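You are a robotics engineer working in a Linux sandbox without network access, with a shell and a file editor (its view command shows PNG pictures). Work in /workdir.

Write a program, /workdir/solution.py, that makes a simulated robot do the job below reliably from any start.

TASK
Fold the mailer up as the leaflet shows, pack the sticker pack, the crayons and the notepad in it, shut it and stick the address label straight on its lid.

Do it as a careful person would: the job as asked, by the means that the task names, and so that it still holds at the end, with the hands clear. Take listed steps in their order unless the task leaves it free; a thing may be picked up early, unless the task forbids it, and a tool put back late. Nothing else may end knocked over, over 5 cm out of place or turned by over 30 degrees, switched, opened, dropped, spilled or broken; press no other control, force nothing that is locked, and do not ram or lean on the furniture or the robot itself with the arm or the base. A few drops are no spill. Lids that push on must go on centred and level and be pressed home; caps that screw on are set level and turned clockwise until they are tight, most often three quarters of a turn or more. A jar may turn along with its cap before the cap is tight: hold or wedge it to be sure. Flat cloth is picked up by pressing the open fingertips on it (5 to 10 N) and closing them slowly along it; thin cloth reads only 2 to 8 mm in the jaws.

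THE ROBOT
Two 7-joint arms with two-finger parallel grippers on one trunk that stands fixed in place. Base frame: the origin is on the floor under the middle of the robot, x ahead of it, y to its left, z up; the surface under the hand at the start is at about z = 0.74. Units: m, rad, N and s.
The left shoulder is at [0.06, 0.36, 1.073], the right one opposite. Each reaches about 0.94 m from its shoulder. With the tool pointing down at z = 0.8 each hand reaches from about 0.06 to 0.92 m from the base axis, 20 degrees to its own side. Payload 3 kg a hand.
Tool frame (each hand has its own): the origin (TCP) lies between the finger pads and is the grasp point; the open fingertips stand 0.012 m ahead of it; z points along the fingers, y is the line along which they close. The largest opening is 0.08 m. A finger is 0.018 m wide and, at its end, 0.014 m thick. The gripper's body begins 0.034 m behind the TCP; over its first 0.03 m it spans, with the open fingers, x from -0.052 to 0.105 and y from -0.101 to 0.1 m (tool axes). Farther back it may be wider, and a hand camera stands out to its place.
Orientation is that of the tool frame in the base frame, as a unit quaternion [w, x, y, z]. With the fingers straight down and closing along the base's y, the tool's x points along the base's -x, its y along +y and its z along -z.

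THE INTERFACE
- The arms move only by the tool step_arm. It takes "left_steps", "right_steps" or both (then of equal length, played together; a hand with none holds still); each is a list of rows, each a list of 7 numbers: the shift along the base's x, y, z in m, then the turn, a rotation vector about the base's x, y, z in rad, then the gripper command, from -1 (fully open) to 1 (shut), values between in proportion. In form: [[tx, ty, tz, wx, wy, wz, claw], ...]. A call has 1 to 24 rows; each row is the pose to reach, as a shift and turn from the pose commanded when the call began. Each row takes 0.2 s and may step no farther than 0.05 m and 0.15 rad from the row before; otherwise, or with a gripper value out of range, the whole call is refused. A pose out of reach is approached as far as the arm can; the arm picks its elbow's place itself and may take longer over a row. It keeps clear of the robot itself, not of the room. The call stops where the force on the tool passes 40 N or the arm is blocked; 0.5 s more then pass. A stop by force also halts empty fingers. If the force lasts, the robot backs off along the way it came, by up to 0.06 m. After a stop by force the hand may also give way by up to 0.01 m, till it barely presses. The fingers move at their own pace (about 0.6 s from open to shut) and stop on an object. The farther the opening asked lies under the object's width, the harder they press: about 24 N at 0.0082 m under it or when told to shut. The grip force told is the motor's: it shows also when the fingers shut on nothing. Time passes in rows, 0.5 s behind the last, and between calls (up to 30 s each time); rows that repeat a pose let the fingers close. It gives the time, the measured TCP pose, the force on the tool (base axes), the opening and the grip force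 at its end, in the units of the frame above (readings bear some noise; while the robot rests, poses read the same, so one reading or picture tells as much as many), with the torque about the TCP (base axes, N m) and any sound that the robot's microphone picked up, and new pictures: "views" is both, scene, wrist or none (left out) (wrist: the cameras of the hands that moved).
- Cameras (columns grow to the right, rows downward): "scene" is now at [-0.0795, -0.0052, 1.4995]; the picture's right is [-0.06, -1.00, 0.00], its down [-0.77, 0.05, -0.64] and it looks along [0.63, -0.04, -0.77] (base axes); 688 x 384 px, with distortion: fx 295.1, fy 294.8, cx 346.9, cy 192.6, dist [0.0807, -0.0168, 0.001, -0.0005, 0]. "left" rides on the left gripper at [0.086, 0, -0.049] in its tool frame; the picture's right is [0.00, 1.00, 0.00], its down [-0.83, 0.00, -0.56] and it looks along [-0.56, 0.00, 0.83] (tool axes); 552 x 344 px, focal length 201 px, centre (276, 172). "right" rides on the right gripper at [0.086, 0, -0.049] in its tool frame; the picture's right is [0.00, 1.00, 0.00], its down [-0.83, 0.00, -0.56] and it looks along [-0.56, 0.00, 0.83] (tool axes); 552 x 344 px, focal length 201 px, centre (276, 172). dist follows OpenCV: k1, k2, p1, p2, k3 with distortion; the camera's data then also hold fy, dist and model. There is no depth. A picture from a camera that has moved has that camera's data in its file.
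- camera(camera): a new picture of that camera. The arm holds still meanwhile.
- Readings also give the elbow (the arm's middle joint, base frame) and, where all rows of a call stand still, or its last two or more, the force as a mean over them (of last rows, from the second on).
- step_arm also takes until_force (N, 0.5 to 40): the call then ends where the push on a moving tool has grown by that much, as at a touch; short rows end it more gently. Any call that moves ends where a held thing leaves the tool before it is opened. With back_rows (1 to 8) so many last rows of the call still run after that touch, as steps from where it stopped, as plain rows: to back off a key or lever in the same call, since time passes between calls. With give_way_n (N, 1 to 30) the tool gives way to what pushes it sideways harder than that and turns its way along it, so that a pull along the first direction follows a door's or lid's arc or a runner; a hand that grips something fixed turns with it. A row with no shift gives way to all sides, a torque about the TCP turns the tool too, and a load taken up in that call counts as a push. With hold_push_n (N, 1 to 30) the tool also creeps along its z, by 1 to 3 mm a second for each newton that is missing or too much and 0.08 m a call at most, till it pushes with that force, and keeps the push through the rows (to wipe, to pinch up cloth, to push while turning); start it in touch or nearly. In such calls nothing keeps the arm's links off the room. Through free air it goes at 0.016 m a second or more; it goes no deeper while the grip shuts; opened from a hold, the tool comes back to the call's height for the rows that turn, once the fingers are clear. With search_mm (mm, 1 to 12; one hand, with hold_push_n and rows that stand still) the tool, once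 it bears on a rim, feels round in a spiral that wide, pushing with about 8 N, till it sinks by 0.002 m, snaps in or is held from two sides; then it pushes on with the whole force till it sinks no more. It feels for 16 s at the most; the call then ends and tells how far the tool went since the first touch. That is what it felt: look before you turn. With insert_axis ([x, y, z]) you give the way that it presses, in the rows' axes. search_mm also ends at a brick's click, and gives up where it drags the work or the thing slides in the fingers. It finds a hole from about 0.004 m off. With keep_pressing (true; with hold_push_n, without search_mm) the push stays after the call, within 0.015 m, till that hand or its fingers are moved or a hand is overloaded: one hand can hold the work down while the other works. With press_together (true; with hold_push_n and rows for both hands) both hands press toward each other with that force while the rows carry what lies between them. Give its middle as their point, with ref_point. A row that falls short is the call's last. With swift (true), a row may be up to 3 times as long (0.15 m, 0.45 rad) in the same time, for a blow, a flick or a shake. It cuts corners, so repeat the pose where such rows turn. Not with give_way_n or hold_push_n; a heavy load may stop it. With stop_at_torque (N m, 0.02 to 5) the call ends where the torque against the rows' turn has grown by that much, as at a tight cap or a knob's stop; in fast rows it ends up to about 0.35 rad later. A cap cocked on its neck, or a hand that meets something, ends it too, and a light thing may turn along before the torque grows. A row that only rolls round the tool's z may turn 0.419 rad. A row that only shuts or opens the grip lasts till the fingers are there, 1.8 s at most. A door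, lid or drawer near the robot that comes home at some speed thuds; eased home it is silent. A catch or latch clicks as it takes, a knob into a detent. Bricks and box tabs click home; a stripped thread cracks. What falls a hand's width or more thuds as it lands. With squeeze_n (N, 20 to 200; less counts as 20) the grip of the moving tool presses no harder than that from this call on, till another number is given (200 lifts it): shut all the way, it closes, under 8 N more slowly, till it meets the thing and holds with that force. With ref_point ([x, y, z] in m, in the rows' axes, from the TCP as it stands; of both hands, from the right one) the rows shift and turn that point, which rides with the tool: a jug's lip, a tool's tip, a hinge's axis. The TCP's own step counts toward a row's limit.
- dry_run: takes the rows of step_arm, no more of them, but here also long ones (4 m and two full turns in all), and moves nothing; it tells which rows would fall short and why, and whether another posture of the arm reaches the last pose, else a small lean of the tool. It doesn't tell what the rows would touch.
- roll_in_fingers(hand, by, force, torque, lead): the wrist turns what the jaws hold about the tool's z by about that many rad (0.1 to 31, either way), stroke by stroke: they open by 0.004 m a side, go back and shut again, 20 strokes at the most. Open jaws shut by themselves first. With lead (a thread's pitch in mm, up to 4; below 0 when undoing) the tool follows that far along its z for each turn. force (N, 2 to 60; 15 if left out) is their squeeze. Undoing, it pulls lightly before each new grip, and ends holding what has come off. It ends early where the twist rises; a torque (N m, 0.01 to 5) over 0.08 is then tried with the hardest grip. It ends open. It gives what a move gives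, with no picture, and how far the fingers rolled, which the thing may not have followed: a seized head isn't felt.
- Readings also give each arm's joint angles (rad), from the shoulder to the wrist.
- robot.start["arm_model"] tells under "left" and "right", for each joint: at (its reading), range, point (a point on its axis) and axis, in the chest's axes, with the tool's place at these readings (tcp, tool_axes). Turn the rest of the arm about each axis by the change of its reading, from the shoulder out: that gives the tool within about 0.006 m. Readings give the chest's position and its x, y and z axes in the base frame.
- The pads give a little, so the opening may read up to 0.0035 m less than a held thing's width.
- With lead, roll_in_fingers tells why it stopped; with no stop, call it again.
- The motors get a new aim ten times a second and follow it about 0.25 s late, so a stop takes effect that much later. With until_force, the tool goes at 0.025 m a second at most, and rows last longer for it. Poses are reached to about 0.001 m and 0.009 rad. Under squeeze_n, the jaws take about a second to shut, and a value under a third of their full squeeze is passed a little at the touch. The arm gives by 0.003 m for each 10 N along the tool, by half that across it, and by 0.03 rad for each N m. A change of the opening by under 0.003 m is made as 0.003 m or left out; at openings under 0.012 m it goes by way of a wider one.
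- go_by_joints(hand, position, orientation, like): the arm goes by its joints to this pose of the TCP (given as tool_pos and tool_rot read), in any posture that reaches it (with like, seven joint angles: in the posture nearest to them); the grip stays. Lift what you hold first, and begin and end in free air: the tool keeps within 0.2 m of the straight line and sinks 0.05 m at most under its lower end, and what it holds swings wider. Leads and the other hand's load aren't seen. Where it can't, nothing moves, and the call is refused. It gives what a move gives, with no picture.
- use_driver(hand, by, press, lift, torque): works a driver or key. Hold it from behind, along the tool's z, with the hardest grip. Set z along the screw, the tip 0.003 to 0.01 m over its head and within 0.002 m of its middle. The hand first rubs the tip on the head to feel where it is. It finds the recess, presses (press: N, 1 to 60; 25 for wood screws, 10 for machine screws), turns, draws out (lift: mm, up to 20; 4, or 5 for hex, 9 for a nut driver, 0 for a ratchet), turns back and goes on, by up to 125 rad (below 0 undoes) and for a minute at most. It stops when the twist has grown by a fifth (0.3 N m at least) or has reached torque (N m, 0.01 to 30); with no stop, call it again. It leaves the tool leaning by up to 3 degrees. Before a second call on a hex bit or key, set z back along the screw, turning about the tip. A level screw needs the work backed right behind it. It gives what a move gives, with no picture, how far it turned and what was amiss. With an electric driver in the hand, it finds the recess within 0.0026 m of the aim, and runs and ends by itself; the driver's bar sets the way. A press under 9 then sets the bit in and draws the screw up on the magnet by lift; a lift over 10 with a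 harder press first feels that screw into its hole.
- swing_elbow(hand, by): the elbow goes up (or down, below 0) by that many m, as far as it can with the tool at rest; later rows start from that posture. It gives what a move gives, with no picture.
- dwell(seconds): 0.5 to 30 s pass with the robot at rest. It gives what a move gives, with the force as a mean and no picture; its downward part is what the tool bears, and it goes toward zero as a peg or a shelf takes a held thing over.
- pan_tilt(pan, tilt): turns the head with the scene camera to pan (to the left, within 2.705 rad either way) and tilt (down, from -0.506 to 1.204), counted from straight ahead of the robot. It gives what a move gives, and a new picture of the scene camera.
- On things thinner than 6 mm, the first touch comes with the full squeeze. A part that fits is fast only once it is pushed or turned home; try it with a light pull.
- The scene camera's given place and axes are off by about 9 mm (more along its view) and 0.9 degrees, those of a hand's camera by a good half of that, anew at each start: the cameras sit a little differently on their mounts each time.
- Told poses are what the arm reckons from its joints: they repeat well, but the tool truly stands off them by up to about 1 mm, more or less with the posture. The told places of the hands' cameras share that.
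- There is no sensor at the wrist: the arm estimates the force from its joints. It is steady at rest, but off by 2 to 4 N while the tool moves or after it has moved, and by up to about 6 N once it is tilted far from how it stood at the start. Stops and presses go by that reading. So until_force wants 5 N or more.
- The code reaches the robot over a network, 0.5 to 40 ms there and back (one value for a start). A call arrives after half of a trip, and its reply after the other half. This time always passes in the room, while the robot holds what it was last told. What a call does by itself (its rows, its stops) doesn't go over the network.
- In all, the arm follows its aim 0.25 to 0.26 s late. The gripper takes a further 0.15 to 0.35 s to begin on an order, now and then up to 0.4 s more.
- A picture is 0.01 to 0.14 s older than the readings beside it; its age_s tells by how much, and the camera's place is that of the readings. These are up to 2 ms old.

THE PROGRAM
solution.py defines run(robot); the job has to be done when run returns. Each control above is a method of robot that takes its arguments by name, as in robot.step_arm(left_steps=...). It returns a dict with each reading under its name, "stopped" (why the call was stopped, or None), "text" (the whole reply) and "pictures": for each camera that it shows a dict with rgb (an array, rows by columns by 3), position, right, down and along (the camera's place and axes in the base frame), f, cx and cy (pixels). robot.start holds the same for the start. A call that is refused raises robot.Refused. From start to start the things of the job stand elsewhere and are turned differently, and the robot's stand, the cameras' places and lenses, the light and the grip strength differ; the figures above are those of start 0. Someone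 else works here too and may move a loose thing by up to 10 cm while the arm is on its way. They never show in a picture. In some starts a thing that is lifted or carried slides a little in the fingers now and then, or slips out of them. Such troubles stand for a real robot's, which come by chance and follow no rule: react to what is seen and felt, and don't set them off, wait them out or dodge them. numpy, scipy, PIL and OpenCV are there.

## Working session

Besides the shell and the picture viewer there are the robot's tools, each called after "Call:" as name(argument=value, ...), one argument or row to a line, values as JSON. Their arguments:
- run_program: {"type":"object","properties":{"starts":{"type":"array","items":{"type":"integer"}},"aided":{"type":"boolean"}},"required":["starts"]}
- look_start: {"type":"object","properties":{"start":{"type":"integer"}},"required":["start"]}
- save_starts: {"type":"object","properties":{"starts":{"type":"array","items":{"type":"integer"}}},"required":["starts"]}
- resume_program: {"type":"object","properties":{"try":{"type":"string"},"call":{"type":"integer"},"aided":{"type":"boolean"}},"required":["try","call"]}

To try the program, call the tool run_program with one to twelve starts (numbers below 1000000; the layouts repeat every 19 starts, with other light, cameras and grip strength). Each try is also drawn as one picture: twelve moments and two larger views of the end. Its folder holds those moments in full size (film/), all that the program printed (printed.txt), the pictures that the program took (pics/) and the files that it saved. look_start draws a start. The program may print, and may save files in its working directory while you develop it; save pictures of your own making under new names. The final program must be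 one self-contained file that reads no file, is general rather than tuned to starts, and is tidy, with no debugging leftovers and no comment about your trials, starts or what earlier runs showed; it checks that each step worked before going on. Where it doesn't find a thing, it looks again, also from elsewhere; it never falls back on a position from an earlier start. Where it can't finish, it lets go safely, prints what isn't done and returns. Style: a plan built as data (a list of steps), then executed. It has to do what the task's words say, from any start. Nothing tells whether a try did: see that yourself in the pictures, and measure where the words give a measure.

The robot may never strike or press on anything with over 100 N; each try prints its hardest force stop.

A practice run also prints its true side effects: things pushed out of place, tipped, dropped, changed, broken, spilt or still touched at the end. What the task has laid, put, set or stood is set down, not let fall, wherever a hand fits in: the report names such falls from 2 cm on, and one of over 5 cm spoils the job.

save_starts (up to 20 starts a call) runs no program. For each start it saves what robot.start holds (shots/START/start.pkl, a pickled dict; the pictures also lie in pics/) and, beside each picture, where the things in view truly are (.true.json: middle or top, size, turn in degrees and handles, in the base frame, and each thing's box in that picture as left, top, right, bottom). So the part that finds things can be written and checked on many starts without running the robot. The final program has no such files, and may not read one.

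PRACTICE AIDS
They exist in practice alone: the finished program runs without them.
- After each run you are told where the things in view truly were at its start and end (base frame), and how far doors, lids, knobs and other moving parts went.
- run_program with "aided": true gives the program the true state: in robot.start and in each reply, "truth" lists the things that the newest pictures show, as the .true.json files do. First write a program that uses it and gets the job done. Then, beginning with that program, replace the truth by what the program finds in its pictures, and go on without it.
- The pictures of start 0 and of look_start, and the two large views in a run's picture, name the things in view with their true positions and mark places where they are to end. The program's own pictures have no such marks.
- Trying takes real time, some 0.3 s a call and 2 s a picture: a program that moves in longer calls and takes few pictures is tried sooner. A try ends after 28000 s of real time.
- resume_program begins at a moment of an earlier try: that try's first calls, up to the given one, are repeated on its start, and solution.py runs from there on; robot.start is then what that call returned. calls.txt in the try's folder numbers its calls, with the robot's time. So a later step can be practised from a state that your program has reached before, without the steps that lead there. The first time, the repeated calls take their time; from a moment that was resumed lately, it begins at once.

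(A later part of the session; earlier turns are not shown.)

```bash
cd /workdir && cat src/d_bench.py
```

```text
# ---------------------------------------------------------------- looking about and moving the mailer

INWARD, AHEAD, OUTWARD, BEHIND = 180.0, 90.0, 0.0, 270.0     # bearings in a hand's own frame
CAMERAS = ("scene", *HANDS)
ELBOWS_UP = (0.08, -0.32, 0.0, 2.79, 0.0, 0.67, 0.08)
HOLD_POSTURE = (0.8, 0.2, -0.1, 2.7, 1.0, 0.5, -1.9)
LOOKOUTS = ((0.40, 0.34), (0.52, 0.42), (0.42, 0.47), (0.60, 0.33))     # x and sideways distance, m
TRAY_FLOOR = TABLE + 0.004
FEEDER_TOP = TABLE + 0.075
OVERHANG = 30.0             # mm of the front wall that stick out over the table's edge
GOOD_FIT = 0.62             # share of the mailer's outline that has to match the views

# The room that a step needs round the mailer, as (X from, X to, Y from, Y to, what it passes above), in mm.
# X runs out to the side of the hand that does the step.
BOX = [(-102, 102, -62, 62, LOW), (-140, 140, 40, 110, OVER_TRAY), (-90, 90, 110, 135, OVER_FEEDER)]
FLAPS = [(-222, 222, -60, 60, LOW), (-150, 150, -115, 115, LOW)]
BLANK = FLAPS + [(-136, 136, 140, 210, LOW), (-83, 83, 210, 283, LOW)]


class Bench:
    """What is known of the table and of the mailer on it, and the ways to shift the mailer."""

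    def __init__(self, robot):
        self.robot, self.arms = robot, Arms(robot)
        self.mounts = {camera: np.zeros(6) for camera in CAMERAS}
        self.mailer = Frame((0.5, 0.0, TABLE), -90)     # the frame of the mailer's base
        self.bends = {}                                 # degrees that each crease is bent
        self.edge = self.room = self.label = None
        self.items = {}
        self.holder, self.lean = None, 0.0              # the hand that pinches the front wall
        self.loads = {}                                 # for each hand, what it carries and the pose where it took that
        self.attempt = 0

    # -- looking

    def look(self, *cameras):
        return [View(camera, self.robot.camera(camera=camera)["pictures"][camera], self.mounts[camera]) for camera in cameras]

    def free_hands(self):
        return [hand for hand in HANDS if hand != self.holder]

    def parked(self, hand, mailer=None, shift=0.0):
        """A pose clear of the mailer from which the hand's camera sees it."""
        x, y, _ = (mailer or self.mailer).origin
        y = min(y - 0.33, -0.3) if hand == "right" else np.clip(y + 0.33, 0.27, 0.43)
        frame = Frame((np.clip(x - 0.05, 0.42, 0.48), y, TABLE), -90, SIDE[hand])
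        return frame.pose((0, -shift, 200 + shift), attitude(-50), self.arms.aim[hand].gap if hand in self.loads else WIDEST)

    def aside(self, hand, pose, outward, up=0.0):
        return shifted(pose, self.mailer.of(hand).axes @ (outward, 0, up))

    def park(self, shift=0.0):
        self.retire({hand: self.parked(hand, shift=shift) for hand in self.free_hands()})

    def retire(self, poses):
        """Takes hands that are clear of everything to these poses, with the elbows up and the wrists unwound."""
        arms = self.arms
        for hand in filter(arms.wound_up, poses):
            arms.take_posture(hand, ELBOWS_UP, shifted(poses[hand], (0, -50 * SIDE[hand], 50)))
        arms.move({hand: [pose] for hand, pose in poses.items()}, rest=1)
        for hand in filter(arms.wound_up, poses):
            arms.take_posture(hand, ELBOWS_UP)

    def lookout(self, hand, number):
        x, aside = LOOKOUTS[number % len(LOOKOUTS)]
        aside = max(aside, 0.3 - SIDE[hand] * self.mailer.origin[1] * bool(self.bends))
        return Frame((x, 0, TABLE), -90, SIDE[hand]).pose((1000 * aside, 0, 240), attitude(BEHIND), WIDEST)

    def seek(self, hand, what, find, views=()):
        """Finds a thing in the views at hand, else in new ones from other places."""
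        for number in range(len(LOOKOUTS) + 1):
            if number:
                self.arms.go(hand, self.lookout(hand, number - 1), rest=1)
                views = self.look(hand, "scene")
            found = next(filter(None, map(find, views)), None)
            if found:
                return found
        raise Trouble(f"the {what} is nowhere to be seen")

    def seek_item(self, name, views=()):
        self.items[name] = self.seek("left", name, lambda view: find_item(view, ITEMS[name], TRAY_FLOOR, 5.0), views)

    def seek_label(self, views=()):
        plane = Frame((0.58, -0.38, FEEDER_TOP), -90)
        self.label = self.seek("right", "label", lambda view: find_label(view, plane, 300), views)

    def survey(self):
        """Finds everything on the table. Seen from three sides, the flat blank also shows how the cameras sit."""
        arms = self.arms
        self.retire({hand: self.lookout(hand, self.attempt) for hand in HANDS})
        self.robot.pan_tilt(pan=0.0, tilt=0.92)
        views = self.look(*CAMERAS)
        self.mailer = search_mailer(views, self.mailer, {}, 240, 180)
        square = Frame(self.mailer.origin, -90)
        for at, camera in (((140, -70, 240), -60), ((140, 30, 180), 10)):
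            arms.move({hand: [square.of(hand).pose(at, attitude(camera), WIDEST)] for hand in HANDS}, rest=2)
            views += self.look(*HANDS)
        self.mailer, _, share = fit_mailer(views, self.mailer, {}, mounts=self.mounts, reaches=(14, 10, 6, 3, 2, 2))
        self.edge = find_table_edge(views, self.mailer.origin[1])
        if share < 0.8 or self.edge is None:
            raise Trouble("the blank and the table's edge are not clearly seen")
        for name in ITEMS:
            self.seek_item(name, [view for view in views if view.camera == "left"])
        self.seek_label([view for view in views if view.camera == "right"])
        self.room = Room(views, self.edge, np.mean([item.origin for item in self.items.values()], axis=0), self.label.origin)

    def locate(self, *gauged):
        """Parks the free hands and finds the mailer, its lid's bends and those of the `gauged` creases."""
        for shift in (0, 50, 100):
            self.park(shift)
            views = self.look("scene", *self.free_hands())
            for reach in (0, 140):
                frame = search_mailer(views, self.mailer, self.bends, reach, 40) if reach else self.mailer
                frame, bends, share = self._match(views, frame, gauged)
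                if share > GOOD_FIT:
                    self.mailer, self.bends = frame, bends
                    return
        raise Trouble("the mailer is not clearly seen")

    def _match(self, views, frame, gauged):
        bends = dict(self.bends)
        if "back wall" in bends:
            loose = ["back wall", "lid"] + ["base"] * (bends["back wall"] < 45 and not self.holder)
        else:
            loose = []
        for _ in range(2):
            for name in gauged:
                bends[name] = gauge_bend(views, frame, bends, name, span(0, 36 if name == "base" else 102, 6))
            before = frame
            frame, bends, share = fit_mailer(views, frame, bends, loose)
            if share > GOOD_FIT and np.linalg.norm(before.local(frame.origin)) < 4:
                break
        return frame, bends, share

    def approach(self, routes, **options):
        """Takes the hands near the mailer and makes sure that it has not been moved meanwhile."""
        self.arms.move(routes, **options)
        if stray_share(self.look("scene", *routes), self.mailer, self.bends) > 0.075:
            raise Trouble("the mailer is no longer where it was")

    # -- choosing where the mailer is to stand

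    @staticmethod
    def spots(places, hand, points):
        """For each place (x, y, yaw) of the mailer, where points (X, Y) of a hand's frame lie on the table."""
        spots = np.array([SIDE[hand] * x + 1j * y for x, y in points]) / 1000
        spots = places[:, :1] + 1j * places[:, 1:2] + np.exp(1j * np.radians(places[:, 2:])) * spots
        return np.stack([spots.real, spots.imag], -1)

    def place(self):
        return np.array([[*self.mailer.origin[:2], self.mailer.yaw]])

    def clearance(self, places, needs, hand="right"):
        """For each place of the mailer, the mm that are left round the room it needs."""
        gaps = [np.full(len(places), np.inf)]
        for x0, x1, y0, y1, level in needs:
            border = [(x, y) for x in span(x0, x1, 20) for y in span(y0, y1, 20) if x in (x0, x1) or y in (y0, y1)]
            gaps.append(self.room.gap(self.spots(places, hand, border), level).min(1))
        return np.min(gaps, axis=0)

    def cramp(self, places, hand):
        """For each place of the mailer, the mm by which that hand's wrist would come too near its shoulder."""
        wrists = self.spots(places, hand, [(190, -110), (300, 0)]) - self.arms.chains[hand].points[1, :2]
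        return np.maximum((320, 280) - 1000 * np.linalg.norm(wrists, axis=-1), 0).max(1)

    def best_place(self, xs, ys, yaws, liked, needs, hand, body, penalty):
        """The frame near `liked` that has room for the step, and for the mailer's `body` on the way there."""
        places = np.stack(np.meshgrid(xs, ys, yaws), -1).reshape(-1, 3)
        here = np.array([*self.mailer.origin[:2], np.mean(yaws) + wrap(self.mailer.yaw - np.mean(yaws))])
        on_way = np.min([self.clearance(here + (places - here) * share, body, hand) for share in (0.25, 0.5, 0.75)], axis=0)
        room = np.minimum(self.clearance(places, body + needs, hand), 22) + np.minimum(on_way, 8)
        x, y, yaw = places[np.argmin((((places - liked) / (0.018, 0.036, 5.0)) ** 2).sum(1) - 4 * room + penalty(places))]
        return Frame((x, y, TABLE), yaw)

    def work_place(self, needs, hand, body, hands=HANDS, crowding=lambda places: 0):
        def penalty(places):
            return sum(self.cramp(places, each) ** 2 for each in hands) / 12 + crowding(places)
        xs = span(max(0.36, self.edge + 0.075), 0.58, 0.01)
        return self.best_place(xs, span(-0.26, 0.16, 0.01), span(-115, -65, 5), (0.47, 0.0, -90), needs, hand, body, penalty)

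    # -- sliding the flat blank

    def bring_to_edge(self, needs, penalty):
        """Slides the blank till its front wall sticks out squarely over the table's edge."""
        x, ys = self.edge + (117 - OVERHANG) / 1000, span(-0.26, 0.16, 0.01)
        goal = self.best_place([x], ys, [-90], (x, -0.04, -90), needs, "right", [], penalty)
        for _ in range(6):
            across, ahead, _ = goal.local(self.mailer.origin)
            angle = wrap(goal.yaw - self.mailer.yaw)
            if abs(across) < 12 and abs(ahead) < 3.5 and abs(angle) < 2.5:
                return
            stop = goal
            if abs(angle) > 60:
                yaw = self.mailer.yaw + angle / np.ceil(abs(angle) / 60)
                stop = self.best_place(span(x - 0.02, x + 0.15, 0.01), ys, [yaw], (*goal.origin[:2], yaw), [], "right", BLANK, lambda places: 0)
            self.slide(stop)
            self.locate()
        raise Trouble("the blank does not follow the fingers")

    def slide(self, goal):
        """One stroke of both hands, pressed on the blank."""
        arms, start = self.arms, self.mailer
        angle = wrap(goal.yaw - start.yaw)
        askew = wrap(start.yaw + angle / 2 + 90)
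        askew -= np.clip(askew, -20, 20)
        def fingers(hand, share, height):
            blank = Frame(start.origin + (goal.origin - start.origin) * share, start.yaw + angle * share)
            frame = Frame(blank.world((0, 15, 0)), blank.yaw - askew, SIDE[hand])
            return frame.pose((130 if hand == "left" else 62, 0, height), attitude(OUTWARD, 12, OUTWARD))
        self.approach({hand: [fingers(hand, 0, 120)] for hand in HANDS})
        arms.move({hand: [fingers(hand, 0, 9)] for hand in HANDS})
        arms.move({hand: [fingers(hand, 0, 1)] for hand in HANDS}, pace=3, rest=1)
        arms.move({hand: [fingers(hand, share, 1) for share in span(0, 1, 0.125)] for hand in HANDS}, pace=6, swing=0.05)
        arms.move({hand: [fingers(hand, 1, 90)] for hand in HANDS})

    # -- holding the mailer by its front wall

    def wall_grip(self, hand, frame=None, lift=0.0, gap=0.0):
        """The pose of a hand that pinches the front wall, with the mailer standing at `frame`."""
        at = (80 - self.lean / 5, -59, 46 + lift + self.lean / 15)
        return (frame or self.mailer).of(hand).pose(at, attitude(OUTWARD, self.lean, OUTWARD), gap, (0, 0, 0))

    def take_hold(self, hand, lean):
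        if (self.holder, self.lean) == (hand, lean):
            return
        arms = self.arms
        if self.holder:
            self.let_go()
            self.locate()
        self.lean = lean
        around = self.wall_grip(hand, gap=56)
        before = shifted(around, -18 * self.mailer.axes[:, 1])
        arms.go(hand, self.parked(hand, shift=50))
        arms.take_posture(hand, HOLD_POSTURE, raised(shifted(before, self.mailer.of(hand).axes @ (35, -25, 0)), 80))
        self.approach({hand: [raised(before, 50)]})
        arms.go(hand, before, around, pace=25)
        self.holder = hand
        if not 1.0 < arms.grip(hand, 0) < 8.0:
            raise Trouble("the front wall is not between the fingers")
        self.bends["front wall"] = 90

    def carry(self, goal):
        """Draws the mailer over the table to the goal and holds it down there."""
        hand, other = self.holder, OTHER[self.holder]
        if np.linalg.norm(self.mailer.local(goal.origin)) > 12 or abs(wrap(goal.yaw - self.mailer.yaw)) > 3:
            self.arms.move({hand: [self.wall_grip(hand, lift=2), self.wall_grip(hand, goal, 2)],
                            other: [self.arms.aim[other], self.parked(other, goal)]}, pace=14, swing=0.05)
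            self.mailer = goal
        self.arms.go(hand, self.wall_grip(hand, lift=-3 - self.lean / 12), pace=3)
        if self.arms.opening(hand) < 1.0:
            raise Trouble("the front wall has slipped out of the fingers")
        self.locate()

    def let_go(self):
        hand, arms, ahead = self.holder, self.arms, self.mailer.axes[:, 1]
        self.holder = None
        arms.grip(hand, 56)
        before = shifted(arms.aim[hand], -18 * ahead)
        arms.go(hand, before, raised(before, 55), raised(shifted(before, self.mailer.of(hand).axes @ (35, -25, 0)), 80))

    def press(self, hand, pose, newtons):
        """Sets the fingers down on the card at `pose` and leans on it."""
        self.arms.go(hand, raised(pose, 5))
        self.arms.go(hand, raised(pose, -GIVE * newtons), pace=4, rest=1)
```

```bash
cd /workdir && cat src/e_job.py src/f_plan.py
```

```text
# ---------------------------------------------------------------- the job

SET_TIME = 25.0             # s that a crease is held over-bent, so that it stays folded
LABEL_POSTURE = (-0.7, 0.3, 0.3, 2.6, 1.7, 0.95, -0.7)
LID_TOP = 62.0
LABEL_ASIDE = 17.0          # mm that the leaflet shows the label right of the lid's middle
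SHELF_ROOM = [(-302, -60, 222, 288, OVER_TRAY), (-178, -122, 222, 275, LOW)]
LID_ROOM = [(60, 284, 228, 298, OVER_TRAY), (158, 245, 225, 297, LOW), (120, 185, 145, 200, OVER_TRAY),
            (-308, -135, -25, 25, OVER_TRAY), (-225, -155, -105, 105, OVER_TRAY)]
HOLD_ROOM = [(-268, -90, -170, 45, OVER_TRAY), (-236, -180, -90, -35, LOW)]
EARS_ROOM = [(200, 268, -30, 100, LOW), (150, 305, -120, 100, OVER_TRAY), (100, 180, 100, 168, OVER_TRAY), (180, 290, 100, 170, OVER_FEEDER)]
SIDE_ROOM = [(100, 222, -60, 60, LOW), (200, 308, -75, -5, LOW), (200, 348, -78, 0, OVER_TRAY), (180, 240, -165, -78, OVER_TRAY),
             (40, 330, 60, 195, OVER_FEEDER)]
SHUT_ROOM = [(-300, 300, -85, -30, OVER_TRAY), (-35, 35, 60, 200, LOW), (-50, 50, 200, 260, OVER_FEEDER)]


class Job(Bench):
    """The steps of the job, and the checks on them."""

    def require(self, least, *names):
        """Looks at the mailer and makes sure that these creases are bent at least so far."""
        self.locate(*names)
        for name in names:
            if self.bends[name] < least:
                raise Trouble(f"the {name} stands at only {self.bends[name]:.0f} degrees")

    # -- the back wall

    def lid_shelf(self, angle, aside=0.0):
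        """The pose of the open left hand whose lower finger carries the tuck flap, with the back wall bent by `angle`."""
        at = np.array([58 + aside, 59, -20]) + 205 * turn((1, 0, 0), angle)[:, 1]
        return self.mailer.of("left").pose(at, attitude(BEHIND, 48, OUTWARD), WIDEST, (0, -WIDEST / 2, FINGERTIP))

    def lid_pusher(self, hand, angle, aside=0.0, slack=0.0):
        """The pose of a finger behind the lid, with the back wall bent by `angle`."""
        radius = np.interp(angle, [90, 135], [200, 120])
        axes = attitude(BEHIND, np.interp(angle, [90, 135], [42, 22]), np.interp(angle, [80, 125], [0, 90]))
        _, along, normal = turn((1, 0, 0), angle).T
        at = np.array([np.interp(angle, [80, 115], [58, 0]) + aside, 59, 1.5]) + radius * along - (1.5 + slack) * normal
        return self.mailer.of(hand).pose(at, axes, point=leading_corner(axes, normal))

    def make_room_for_walls(self):
        def crowding(places):
            room = np.max([self.clearance(places, LID_ROOM, hand) for hand in HANDS], axis=0)
            return self.cramp(places, "left") ** 2 / 60 - 4 * np.minimum(room, 22)
        self.bring_to_edge(BLANK + SHELF_ROOM, crowding)

    def start_back_wall(self):
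        """Tips the blank over the table's edge, gets a finger under the lid and bends it up far enough to reach under later."""
        self.make_room_for_walls()
        arms, shelf = self.arms, self.lid_shelf
        tipper, on_base = (self.mailer.pose(at, attitude(BEHIND)) for at in ((-25, -113, 0), (0, -25, CARD)))
        self.approach({"right": [raised(on_base, 140), raised(tipper, 90)], "left": [raised(shelf(17, 38), 70)]})
        arms.move({"right": [raised(tipper, 9)], "left": [shelf(17, 38)]})
        arms.go("right", raised(tipper, -4), pace=3, rest=2)
        arms.go("left", shelf(17), pace=12)
        arms.go("right", raised(tipper, 20), pace=5)
        arms.go("right", raised(on_base, 40))
        self.press("right", on_base, 15)
        arms.go("left", *map(shelf, span(17, 60, 8)), pace=20, rest=2)
        self.bends["back wall"] = 22
        arms.go("left", *map(shelf, span(60, 21, 8)), shelf(21, 100), pace=20)
        arms.move({"left": [raised(shelf(21, 100), 90)], "right": [raised(on_base, 120)]})

    def raise_back_wall(self):
        arms, rest = self.arms, self.bends["back wall"]
        hand = max(("right", "left"), key=lambda hand: min(self.clearance(self.place(), LID_ROOM, hand)[0], 20))
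        helper, pusher = OTHER[hand], partial(self.lid_pusher, hand)
        holder = self.mailer.of(helper).pose((188, 0, CARD), attitude(OUTWARD), gap=70)
        self.approach({helper: [raised(holder, 120)]})
        self.press(helper, holder, 16)
        beside = pusher(rest, 47, 24)
        arms.go(hand, raised(beside, 110), beside)
        arms.go(hand, pusher(rest, 0, 24), pace=12)
        self.bends.update({"base": 0, "back wall": 84, "lid": 9})
        arms.go(hand, *map(pusher, span(rest, 154, 6)), pace=20)
        arms.wait(SET_TIME)
        arms.go(hand, *map(pusher, span(154, 82, 6)), pace=25)
        arms.move({hand: [pusher(82, 120)], helper: [raised(holder, 110)]})

    # -- the front wall

    def wall_pusher(self, angle, slack=0.0):
        """The pose of a left finger under the front wall, bent by `angle`."""
        along, normal = (np.array([0, -np.cos(a), np.sin(a)]) for a in np.radians([angle, angle + 90]))
        axes = attitude(AHEAD, np.interp(angle, [0, 20], [30, 43]), BEHIND)
        at = np.array([35, -58, 1.5]) - (1.5 + slack) * normal
        at += 58 * along + 10 * axes[:, 2] if angle < 45 else 46 * along
        return self.mailer.of("left").pose(at, axes, point=leading_corner(axes, normal))

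    def raise_front_wall(self):
        self.make_room_for_walls()
        arms, pusher = self.arms, self.wall_pusher
        holder = self.mailer.pose((25, 15, CARD), attitude(BEHIND, 42, AHEAD), point=(-9, 0, FINGERTIP))
        under = pusher(-1, 2)
        before = shifted(under, -12 * self.mailer.axes[:, 1])
        self.approach({"left": [raised(before, 70)], "right": [raised(holder, 100)]})
        arms.move({"left": [before, under], "right": [raised(holder, 30)]})
        self.press("right", holder, 24)
        self.bends.update({"front wall": 80, "base": 0.9 * self.bends["back wall"]})
        arms.go("left", *map(pusher, span(0, 143, 10)), pace=12)
        arms.wait(SET_TIME)
        arms.go("left", *[pusher(angle, 2) for angle in span(143, 70, 10)], pace=20)
        clear = {"left": raised(pusher(70, 10), 90), "right": raised(holder, 130)}
        arms.move({hand: [pose, self.aside(hand, pose, 70, 20)] for hand, pose in clear.items()})

    # -- the ears

    def front_ear_pusher(self, hand, angle, slack=0.0):
        """The pose of a finger behind the front ear, bent by `angle`."""
        axes, normal = attitude(np.interp(angle, [40, 100], [-55, -75]), 8, -30), heading(angle + 90)
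        at = (94.8, -59, 36) + np.interp(angle, [0, 60], [50, 42]) * heading(angle) - (CARD / 2 + slack) * normal
        return self.mailer.of(hand).pose(at, axes, point=leading_corner(axes, normal))

    def back_ear_pusher(self, hand, angle, slack=0.0):
        """The pose of a hand astride the back ear, bent by `angle`; it keeps in front of the lid."""
        camera, toward, gap = (np.interp(angle, [10, 40, 55, 70, 125, 150], values) for values in
                               ([12, -3, -35, -62, -85, -88], [12, 0, -18, -38, -45, -55], [70, 48, 34, 30, 30, 4]))
        axes, normal = attitude(camera, np.interp(angle, [110, 150], [30, 24]), toward), heading(-angle - 90)
        at = (94.8, 60, 28) + np.interp(angle, [30, 85, 128], [46, 33, 50]) * heading(-angle) - (CARD / 2 + slack) * normal
        return self.mailer.of(hand).pose(at, axes, gap, (leading_corner(axes, normal)[0], -gap / 2, FINGERTIP))

    def fold_ears(self, hand):
        self.take_hold(OTHER[hand], lean=35)
        self.carry(self.work_place(EARS_ROOM + HOLD_ROOM, hand, FLAPS + BOX))
        for name, action in ((hand + " back ear", self.fold_back_ear), (hand + " front ear", self.fold_front_ear)):
            if self.bends.get(name, 0) < 70:
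                action(hand)
                self.bends[name] = 84

    def fold_back_ear(self, hand):
        arms, pusher = self.arms, self.back_ear_pusher
        astride = pusher(hand, 0, 12 + 58 / np.tan(np.radians(np.clip(self.bends["back wall"], 68, 90))))
        above = raised(astride, 62)
        arms.go(hand, self.aside(hand, above, 40), above, astride)
        arms.go(hand, *[pusher(hand, angle) for angle in span(0, 170, 12)], pace=12, rest=3, may_stop=True)
        clear = pusher(hand, 78, 10)
        arms.go(hand, *[pusher(hand, angle, 3) for angle in span(170, 85, 15)], clear, drawn_back(clear, 50), pace=20)
        arms.go(hand, shifted(arms.aim[hand], self.mailer.of(hand).axes @ (70, -20, 60)))
        self.park()

    def fold_front_ear(self, hand):
        arms, pusher = self.arms, self.front_ear_pusher
        arms.go(hand, raised(pusher(hand, 0, 14), 70), pusher(hand, 0, 14))
        arms.go(hand, *[pusher(hand, angle) for angle in span(0, 150, 15)], pace=12, rest=3)
        clear = pusher(hand, 68, 15)
        arms.go(hand, *[pusher(hand, angle, 3) for angle in span(150, 75, 15)], clear, raised(clear, 50), pace=20)

    # -- the sides

    def side_shelf(self, hand, tip, lean=42.0, gap=WIDEST, along=-42.0):
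        """The pose of an open hand, leaning outward, with the outer finger's tip at `tip` (X, height)."""
        return self.mailer.of(hand).pose((tip[0], along, tip[1]), attitude(BEHIND, lean, OUTWARD), gap, (0, -gap / 2, FINGERTIP))

    def side_pusher(self, hand, angle):
        """The pose of the outer finger just above the outer wall, bent by `angle`."""
        tip = (98.3, 0) + 58 * heading(angle)[:2] + 27 * heading(angle + 36)[:2]
        return self.side_shelf(hand, tip, *(np.interp(angle, [25, 85], v) for v in ([42, 22], [WIDEST, 55], [-30, -5])))

    def roller(self, hand, pad, height, gap):
        """The pose with the inner finger's pad at X = `pad` and its tip at that height."""
        return self.mailer.of(hand).pose((pad, -6, height), attitude(BEHIND), gap, (0, gap / 2, FINGERTIP))

    def fold_side(self, hand):
        first = self.bends.get(OTHER[hand] + " outer wall", 0) < 45
        self.take_hold(OTHER[hand], lean=35 if first else 0)
        self.carry(self.work_place(SIDE_ROOM + HOLD_ROOM * first, hand, BOX + (FLAPS if first else SIDE_ROOM)[:1]))
        if self.bends.get(hand + " outer wall", 0) < 25:
            self.raise_side(hand)
        if self.bends["back wall"] < 83:
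            self.square_back_wall(hand)
        self.roll_side(hand)

    def raise_side(self, hand):
        """Tips the mailer to get a finger under the side flap, and bends the outer wall up."""
        arms, helper = self.arms, OTHER[hand]
        aside = self.side_shelf(hand, (232, 14))
        arms.go(hand, raised(aside, 60))
        arms.move({hand: [aside], helper: [self.wall_grip(helper, lift=40)]}, pace=12, rest=1)
        arms.go(hand, self.side_shelf(hand, (206, 14)), pace=8)
        arms.move({helper: [self.wall_grip(helper, lift=-3)], hand: [self.side_shelf(hand, (197, 27))]}, pace=8)
        self.bends[hand + " outer wall"] = 40
        arms.go(hand, *[self.side_pusher(hand, angle) for angle in span(12, 75, 8)], pace=10, rest=1)
        arms.go(hand, *[self.side_pusher(hand, angle) for angle in span(75, 28, 8)], pace=20)

    def square_back_wall(self, hand):
        """Pushes the lid from behind, so that the back wall stands as upright as its crease allows."""
        arms = self.arms
        def behind(angle, out):
            at = (out, 59 + 195 * np.cos(np.radians(angle)), 195)
            return self.mailer.of(hand).pose(at, attitude(BEHIND, 42, OUTWARD), point=(9, 14, FINGERTIP))
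        back = min(68, self.bends["back wall"] - 4)
        arms.go(hand, opened(raised(arms.aim[hand], 50), 40), behind(95, 165), behind(back, 150), behind(back, 55))
        arms.go(hand, behind(103, 55), pace=12, rest=2)
        arms.go(hand, behind(80, 55), pace=12)
        arms.go(hand, behind(80, 165))
        self.bends["back wall"] = 86

    def roll_side(self, hand):
        """Rolls the inner wall over the ears, clamps it to the outer wall and presses its tabs into their slots."""
        arms = self.arms
        def roller(*stations, **options):
            arms.go(hand, *[self.roller(hand, *station) for station in stations], **options)
        roller((215, 150, 30), (210, 68, 30))
        roller((165, 78, 30), (125, 84, 30), (102, 79, 65), (84, 68, 65), (72, 58, 65), (62, 46, 65), (60, 28, 65), (62, 20, 65), pace=7)
        roller((74, 20, 28), (84, 20, 17), (95, 20, 0), pace=2, rest=3)
        roller((95, 6, 0), pace=2, rest=2)
        self.bends.update({f"{hand} {name}": 90 for name in ("front ear", "back ear", "outer wall", "wall top", "inner wall")})
        roller((95, 18, 0))
        roller((80, 20, 30), rest=3)
        roller((80, 90, 30), (200, 130, 60))

    # -- packing

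    def make_room_to_pack(self):
        """Stands the box where the arm passes its open lid on the way to the tray."""
        def crowding(places):
            items = np.array([item.origin[:2] for item in self.items.values()]) - places[:, None, :2]
            left = -(items * np.stack([np.cos(np.radians(places[:, 2:])), np.sin(np.radians(places[:, 2:]))], -1)).sum(-1)
            return 1500 * np.maximum(0.28 - left.min(1), 0)
        self.take_hold("left", lean=0)
        self.carry(self.work_place([(-160, 160, -35, 35, OVER_TRAY)], "right", BOX, ["left"], crowding))
        self.let_go()

    @staticmethod
    def item_grip(frame, at, gap):
        return frame.pose(at, attitude(BEHIND, 10, BEHIND), gap)

    def pick_item(self, name):
        arms, item = self.arms, ITEMS[name]
        width = item.size[0]
        self.seek_item(name, self.look("left", "scene"))
        for _ in range(3):
            top = Frame(self.items[name].origin, wrap(self.items[name].yaw + 115, 180) - 115)
            arms.go("left", self.item_grip(top, (0, 0, 110), width + 14), rest=1)
            self.seek_item(name, self.look("left"))
            if np.linalg.norm(top.local(self.items[name].origin)) < 20:
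                break
        top = Frame(self.items[name].origin, top.yaw + wrap(self.items[name].yaw - top.yaw, 180))
        arms.go("left", self.item_grip(top, (0, 0, 25), width + 14))
        arms.go("left", self.item_grip(top, (0, 0, -8), width + 14), pace=10)
        if abs(arms.grip("left", width - 10) - width) > 5:
            raise Trouble(f"the {name} is not between the fingers")
        self.loads["left"] = name, arms.aim["left"]
        arms.go("left", raised(arms.aim["left"], 30), pace=15)

    def pack(self, name, x, floor):
        """Lays an item into the box at that X, on what is `floor` mm high there."""
        arms, (width, _, height) = self.arms, ITEMS[name].size
        if "left" not in self.loads:
            self.pick_item(name)
        def at(*point, gap=width - 10):
            return self.item_grip(self.mailer, point, gap)
        self.approach({"left": [at(-260, -50, 45), at(-165, -50, 45)]})
        arms.go("left", at(-160, -50, 82), at(x, -30, 82), at(x, -4, 78))
        arms.go("left", at(x, 0, 62), at(x, 2, floor + height - 7.5), pace=8)
        if abs(arms.opening("left") - width) > 5:
            raise Trouble(f"the {name} has slipped out of the fingers")
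        arms.grip("left", width + 8)
        del self.loads["left"]
        arms.go("left", at(x, -5, 70, gap=width + 8), at(x, -45, 110, gap=width + 8))

    def require_packed(self, name):
        for view in self.look("left"):
            pixels = item_pixels(view, ITEMS[name])
            if len(pixels) < 100 or (np.abs(self.mailer.local(view.at_height(pixels.mean(0), TABLE + 0.025))[:2]) > (75, 45)).any():
                raise Trouble(f"the {name} is not seen in the box")
        self.arms.go("left", self.item_grip(self.mailer, (-260, -50, 120), WIDEST))
        self.locate()

    # -- shutting

    def make_room_to_shut(self):
        if self.clearance(self.place(), SHUT_ROOM) < 12 or any(self.cramp(self.place(), hand) > 20 for hand in HANDS):
            self.take_hold("left", lean=0)
            self.carry(self.work_place(SHUT_ROOM, "right", BOX))
            self.let_go()
            self.locate()

    def on_panel(self, name, point, bends):
        """Where a point of the flat blank lies in the formed box with these further bends."""
        axes, shift = fold({"back wall": 90, **bends})[name]
        return axes @ np.array(point, float) + shift

    def wing_pusher(self, hand, lid, wing, twist, lean, gap):
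        """The pose of a hand astride a lid wing, with its rear finger on the wing's back."""
        at = self.on_panel("right lid wing", (107, 197, 0), {"lid": lid, "right lid wing": wing})
        return self.mailer.of(hand).pose(at, attitude(-twist, lean, -twist), gap, (-9, -gap / 2, FINGERTIP))

    def tuck_wings(self):
        """Folds both wings in and lowers the lid by them till they are between the side walls."""
        arms, lid = self.arms, self.bends["lid"]
        def both(*stations, **options):
            arms.move({hand: [self.wing_pusher(hand, *station) for station in stations] for hand in HANDS}, **options)
        astride = {hand: shifted(self.wing_pusher(hand, lid, 0, 0, 27, 50), 23 * self.mailer.axes[:, 1]) for hand in HANDS}
        self.approach({hand: [self.aside(hand, astride[hand], 90, 40)] for hand in HANDS})
        arms.move({hand: [astride[hand]] for hand in HANDS}, pace=20)
        both((4, 0, 0, 27, 6), pace=6, rest=2)
        both(*[(4, wing, wing + 6, 27, 6) for wing in span(0, 46, 10)], pace=8)
        both((8, 56, 46, 28, 22), (10, 70, 32, 31, 34), (12, 85, 18, 35, 44), (12, 103, 6, 40, 46), pace=5)
        self.bends.update({"lid": 55, "left lid wing": 90, "right lid wing": 90})
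        both(*[(angle, 103, 6, 41, 46) for angle in span(12, 58, 6)], pace=5)
        arms.move({hand: [self.aside(hand, arms.aim[hand], 45, up) for up in (0, 70)] for hand in HANDS}, pace=20)

    def lid_keeper(self, slope, behind=0.0):
        """The pose of the right hand with one finger behind the box and one on the lid, which gapes by `slope`."""
        at = (0, 61.5 + behind, LID_TOP - 43 + 52.5 * np.tan(np.radians(slope)))
        return self.mailer.pose(at, attitude(OUTWARD, 38, AHEAD), 70, (0, -35, FINGERTIP))

    def flap_pusher(self, slope, angle, slack=0.0):
        """The pose of the left fingers on the tuck flap, bent by `angle`. They slide up it, which keeps the lid from sinking."""
        at = self.on_panel("tuck flap", (0, 231.7 + np.interp(angle, [0, 95], [44, 33]), -slack), {"lid": 90 - slope, "tuck flap": angle})
        return self.mailer.of("left").pose(at, attitude(BEHIND, np.interp(angle, [0, 60], [25, 40]), BEHIND), 50, (-9, 0, FINGERTIP))

    def shut_lid(self):
        """Bends the tuck flap in, lowers the lid till the flap is behind the front wall, and presses the lid home."""
        arms, keeper, pusher = self.arms, self.lid_keeper, self.flap_pusher
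        gape = 90 - self.bends["lid"]
        arms.go("right", raised(keeper(gape, 20), 90), keeper(gape + 6, 5))
        arms.go("right", keeper(30, 5), keeper(30), pace=6)
        arms.go("left", pusher(30, 0, 50), pusher(30, 0, 12))
        arms.go("left", *[pusher(30, angle) for angle in span(0, 116, 10)], pace=7)
        descent = (30, 116), (26, 113), (22, 109), (19, 105)
        arms.move({"left": [pusher(*stage) for stage in descent], "right": [keeper(slope) for slope, _ in descent]}, pace=4)
        arms.go("right", keeper(11), pace=2)
        self.bends.update({"lid": 85, "tuck flap": 90})
        clear = shifted(arms.aim["left"], -25 * self.mailer.axes[:, 1])
        arms.go("left", clear, raised(clear, 45), pace=15)
        presser = self.mailer.of("left").pose((0, -42, LID_TOP), attitude(BEHIND, 30, BEHIND), 50, (9, 0, FINGERTIP))
        arms.go("left", raised(presser, 35), raised(presser, 16), pace=10)
        arms.go("right", keeper(30, 8), raised(keeper(30, 20), 60), self.aside("right", keeper(30, 20), 160, 100))
        arms.go("left", raised(presser, -6), pace=4, rest=10)
        arms.go("left", raised(presser, 80), pace=20)

    # -- the label

    @staticmethod
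    def label_grip(frame, at, gap=0.0):
        """The pose of the right hand with its pads sloping down toward the label's far end and their foremost corner at `at`."""
        axes = turn(turn((1, 0, 0), -40) @ UP, 50) @ attitude(INWARD, 50, BEHIND)
        return frame.pose(at, axes, gap, (-9, 0, FINGERTIP))

    def peel_label(self):
        arms = self.arms
        arms.go("right", self.label.pose((0, -20, 130), attitude(BEHIND), 40), rest=2)
        self.seek_label(self.look("right"))
        grip = partial(self.label_grip, self.label)
        arms.go("right", self.label.pose((40, -70, 150), attitude(BEHIND), 40))
        arms.take_posture("right", LABEL_POSTURE, grip((0, -70, 90)))
        arms.go("right", grip((0, -70, 3), 40))
        arms.go("right", grip((0, -28, 3), 40), pace=8)
        arms.go("right", grip((0, -28, 3)), rest=4)
        self.loads["right"] = "label", arms.aim["right"]
        arms.go("right", *[grip((0, y, z)) for y, z in ((-24, 15), (-18, 35), (-5, 60), (-5, 100))], pace=4)

    def stick_label(self):
        """Lays the label on the lid from its far end on and holds it down while the fingers leave it."""
        arms = self.arms
        if "right" not in self.loads:
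            self.peel_label()
        def laying(slope, gap=0.0):
            at = np.array([LABEL_ASIDE, 43, LID_TOP]) - 72 * turn((1, 0, 0), -slope)[:, 1]
            return shifted(self.label_grip(self.mailer, at, gap), gap / 2 * self.mailer.axes @ turn((1, 0, 0), -40) @ UP)
        self.approach({"right": [self.aside("right", laying(46), 90, 70)]}, pace=25)
        arms.go("right", raised(laying(46), 25), pace=20)
        arms.go("right", *map(laying, span(46, 11, 7)), pace=3)
        holder = self.mailer.of("left").pose((10 - LABEL_ASIDE, 26, LID_TOP), attitude(OUTWARD, 27, OUTWARD), point=(9, 0, FINGERTIP))
        arms.go("left", self.aside("left", holder, 60, 70), raised(holder, 30))
        self.press("left", holder, 14)
        arms.go("right", laying(11, 7), laying(11, 14), rest=3)
        del self.loads["right"]
        away = shifted(arms.aim["right"], -45 * self.mailer.axes[:, 1])
        arms.go("right", away, pace=4)
        arms.move({"right": [self.aside("right", away, 120, 120)], "left": [raised(holder, 40)]})
        self.retire({"right": self.parked("right")})

    def smooth_label(self):
        for y in (33, 16, 0, -16, -33):
            dab = self.mailer.pose((LABEL_ASIDE, y, LID_TOP), attitude(BEHIND), 14)
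            self.arms.go("left", raised(dab, 22))
            self.arms.go("left", raised(dab, 4), raised(dab, -4), raised(dab, -4), raised(dab, 12), pace=5)
        self.arms.go("left", raised(dab, 110))

    def require_label(self):
        self.locate()
        lid = Frame(self.mailer.world((LABEL_ASIDE, 0, LID_TOP)), self.mailer.yaw)
        label = next(filter(None, (find_label(view, lid, 90) for view in self.look(*HANDS, "scene"))), None)
        if label is None or abs(wrap(label.yaw - lid.yaw, 180)) > 6:
            raise Trouble("the label is not seen straight on the lid")

    # -- troubles

    def back_off(self):
        """Takes the hands clear of everything, with whatever they still carry, and looks at the mailer afresh."""
        arms = self.arms
        for hand in [hand for hand in self.loads if hand == "left" and arms.opening(hand) < ITEMS[self.loads[hand][0]].size[0] - 6]:
            del self.loads[hand]
        for hand in self.free_hands():
            if arms.tip(hand)[2] < TABLE + 0.19:
                if hand not in self.loads and arms.aim[hand].gap < 30:
                    arms.grip(hand, 30, may_stop=True)
                arms.go(hand, drawn_back(arms.aim[hand], 90), pace=20, may_stop=True)
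        if self.holder:
            self.let_go()
        self.park()
        if self.room:
            self.locate()

    def put_down(self):
        """Sets what the hands carry back where they took it."""
        for hand, (_, pose) in self.loads.items():
            self.arms.go(hand, raised(pose, 80), raised(pose, 1), pace=20, may_stop=True)
            self.arms.grip(hand, pose.gap + 24)
            self.arms.go(hand, drawn_back(self.arms.aim[hand], 80))


# ---------------------------------------------------------------- the plan

Step = namedtuple("Step", "what action check")
TRIES = 3


def call(method, *arguments):
    return lambda job: method(job, *arguments)


PLAN = [
    Step("find the things on the table", Job.survey, None),
    Step("lift the lid off the table", Job.start_back_wall, call(Job.require, 14, "back wall")),
    Step("fold up the front wall", Job.raise_front_wall, call(Job.require, 66, "front wall")),
    Step("fold up the back wall", Job.raise_back_wall, call(Job.require, 74, "back wall")),
    *[Step(f"fold in the {hand} ears", call(Job.fold_ears, hand), call(Job.require, 66, hand + " back ear", hand + " front ear"))
      for hand in ("right", "left")],
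    *[Step(f"roll the {hand} side over the ears", call(Job.fold_side, hand), call(Job.require, 78, hand + " outer wall", hand + " inner wall"))
      for hand in ("left", "right")],
    Step("stand the box clear of the tray", Job.make_room_to_pack, Job.locate),
    *[Step(f"pack the {name}", call(Job.pack, name, x, floor), call(Job.require_packed, name))
      for name, x, floor in (("sticker pack", 40, CARD), ("crayons", -40, CARD), ("notepad", 40, CARD + 17))],
    Step("stand the box clear for shutting", Job.make_room_to_shut, None),
    Step("tuck the lid's wings in", Job.tuck_wings, call(Job.require, 36, "lid")),
    Step("shut the lid", Job.shut_lid, call(Job.require, 84, "lid")),
    Step("stick the label on the lid", Job.stick_label, None),
    Step("press the label down", Job.smooth_label, Job.require_label),
]


def execute(job, plan):
    """Runs the steps in order, each with its check, and gives those that are left undone."""
    for number, step in enumerate(plan):
        for job.attempt in range(TRIES):
            try:
                if job.attempt:
                    job.back_off()
                step.action(job)
                if step.check:
                    step.check(job)
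                break
            except (Trouble, job.robot.Refused) as trouble:
                print(f"{step.what}: {trouble}")
        else:
            return plan[number:]
    return []


def run(robot):
    job = Job(robot)
    undone = execute(job, PLAN)
    for ending in (job.back_off, job.put_down) if undone else ():
        try:
            ending()
        except (Trouble, robot.Refused) as trouble:
            print(f"letting go: {trouble}")
    print("Not done: " + "; ".join(step.what for step in undone) if undone else "The mailer is packed, shut and labelled.")
```

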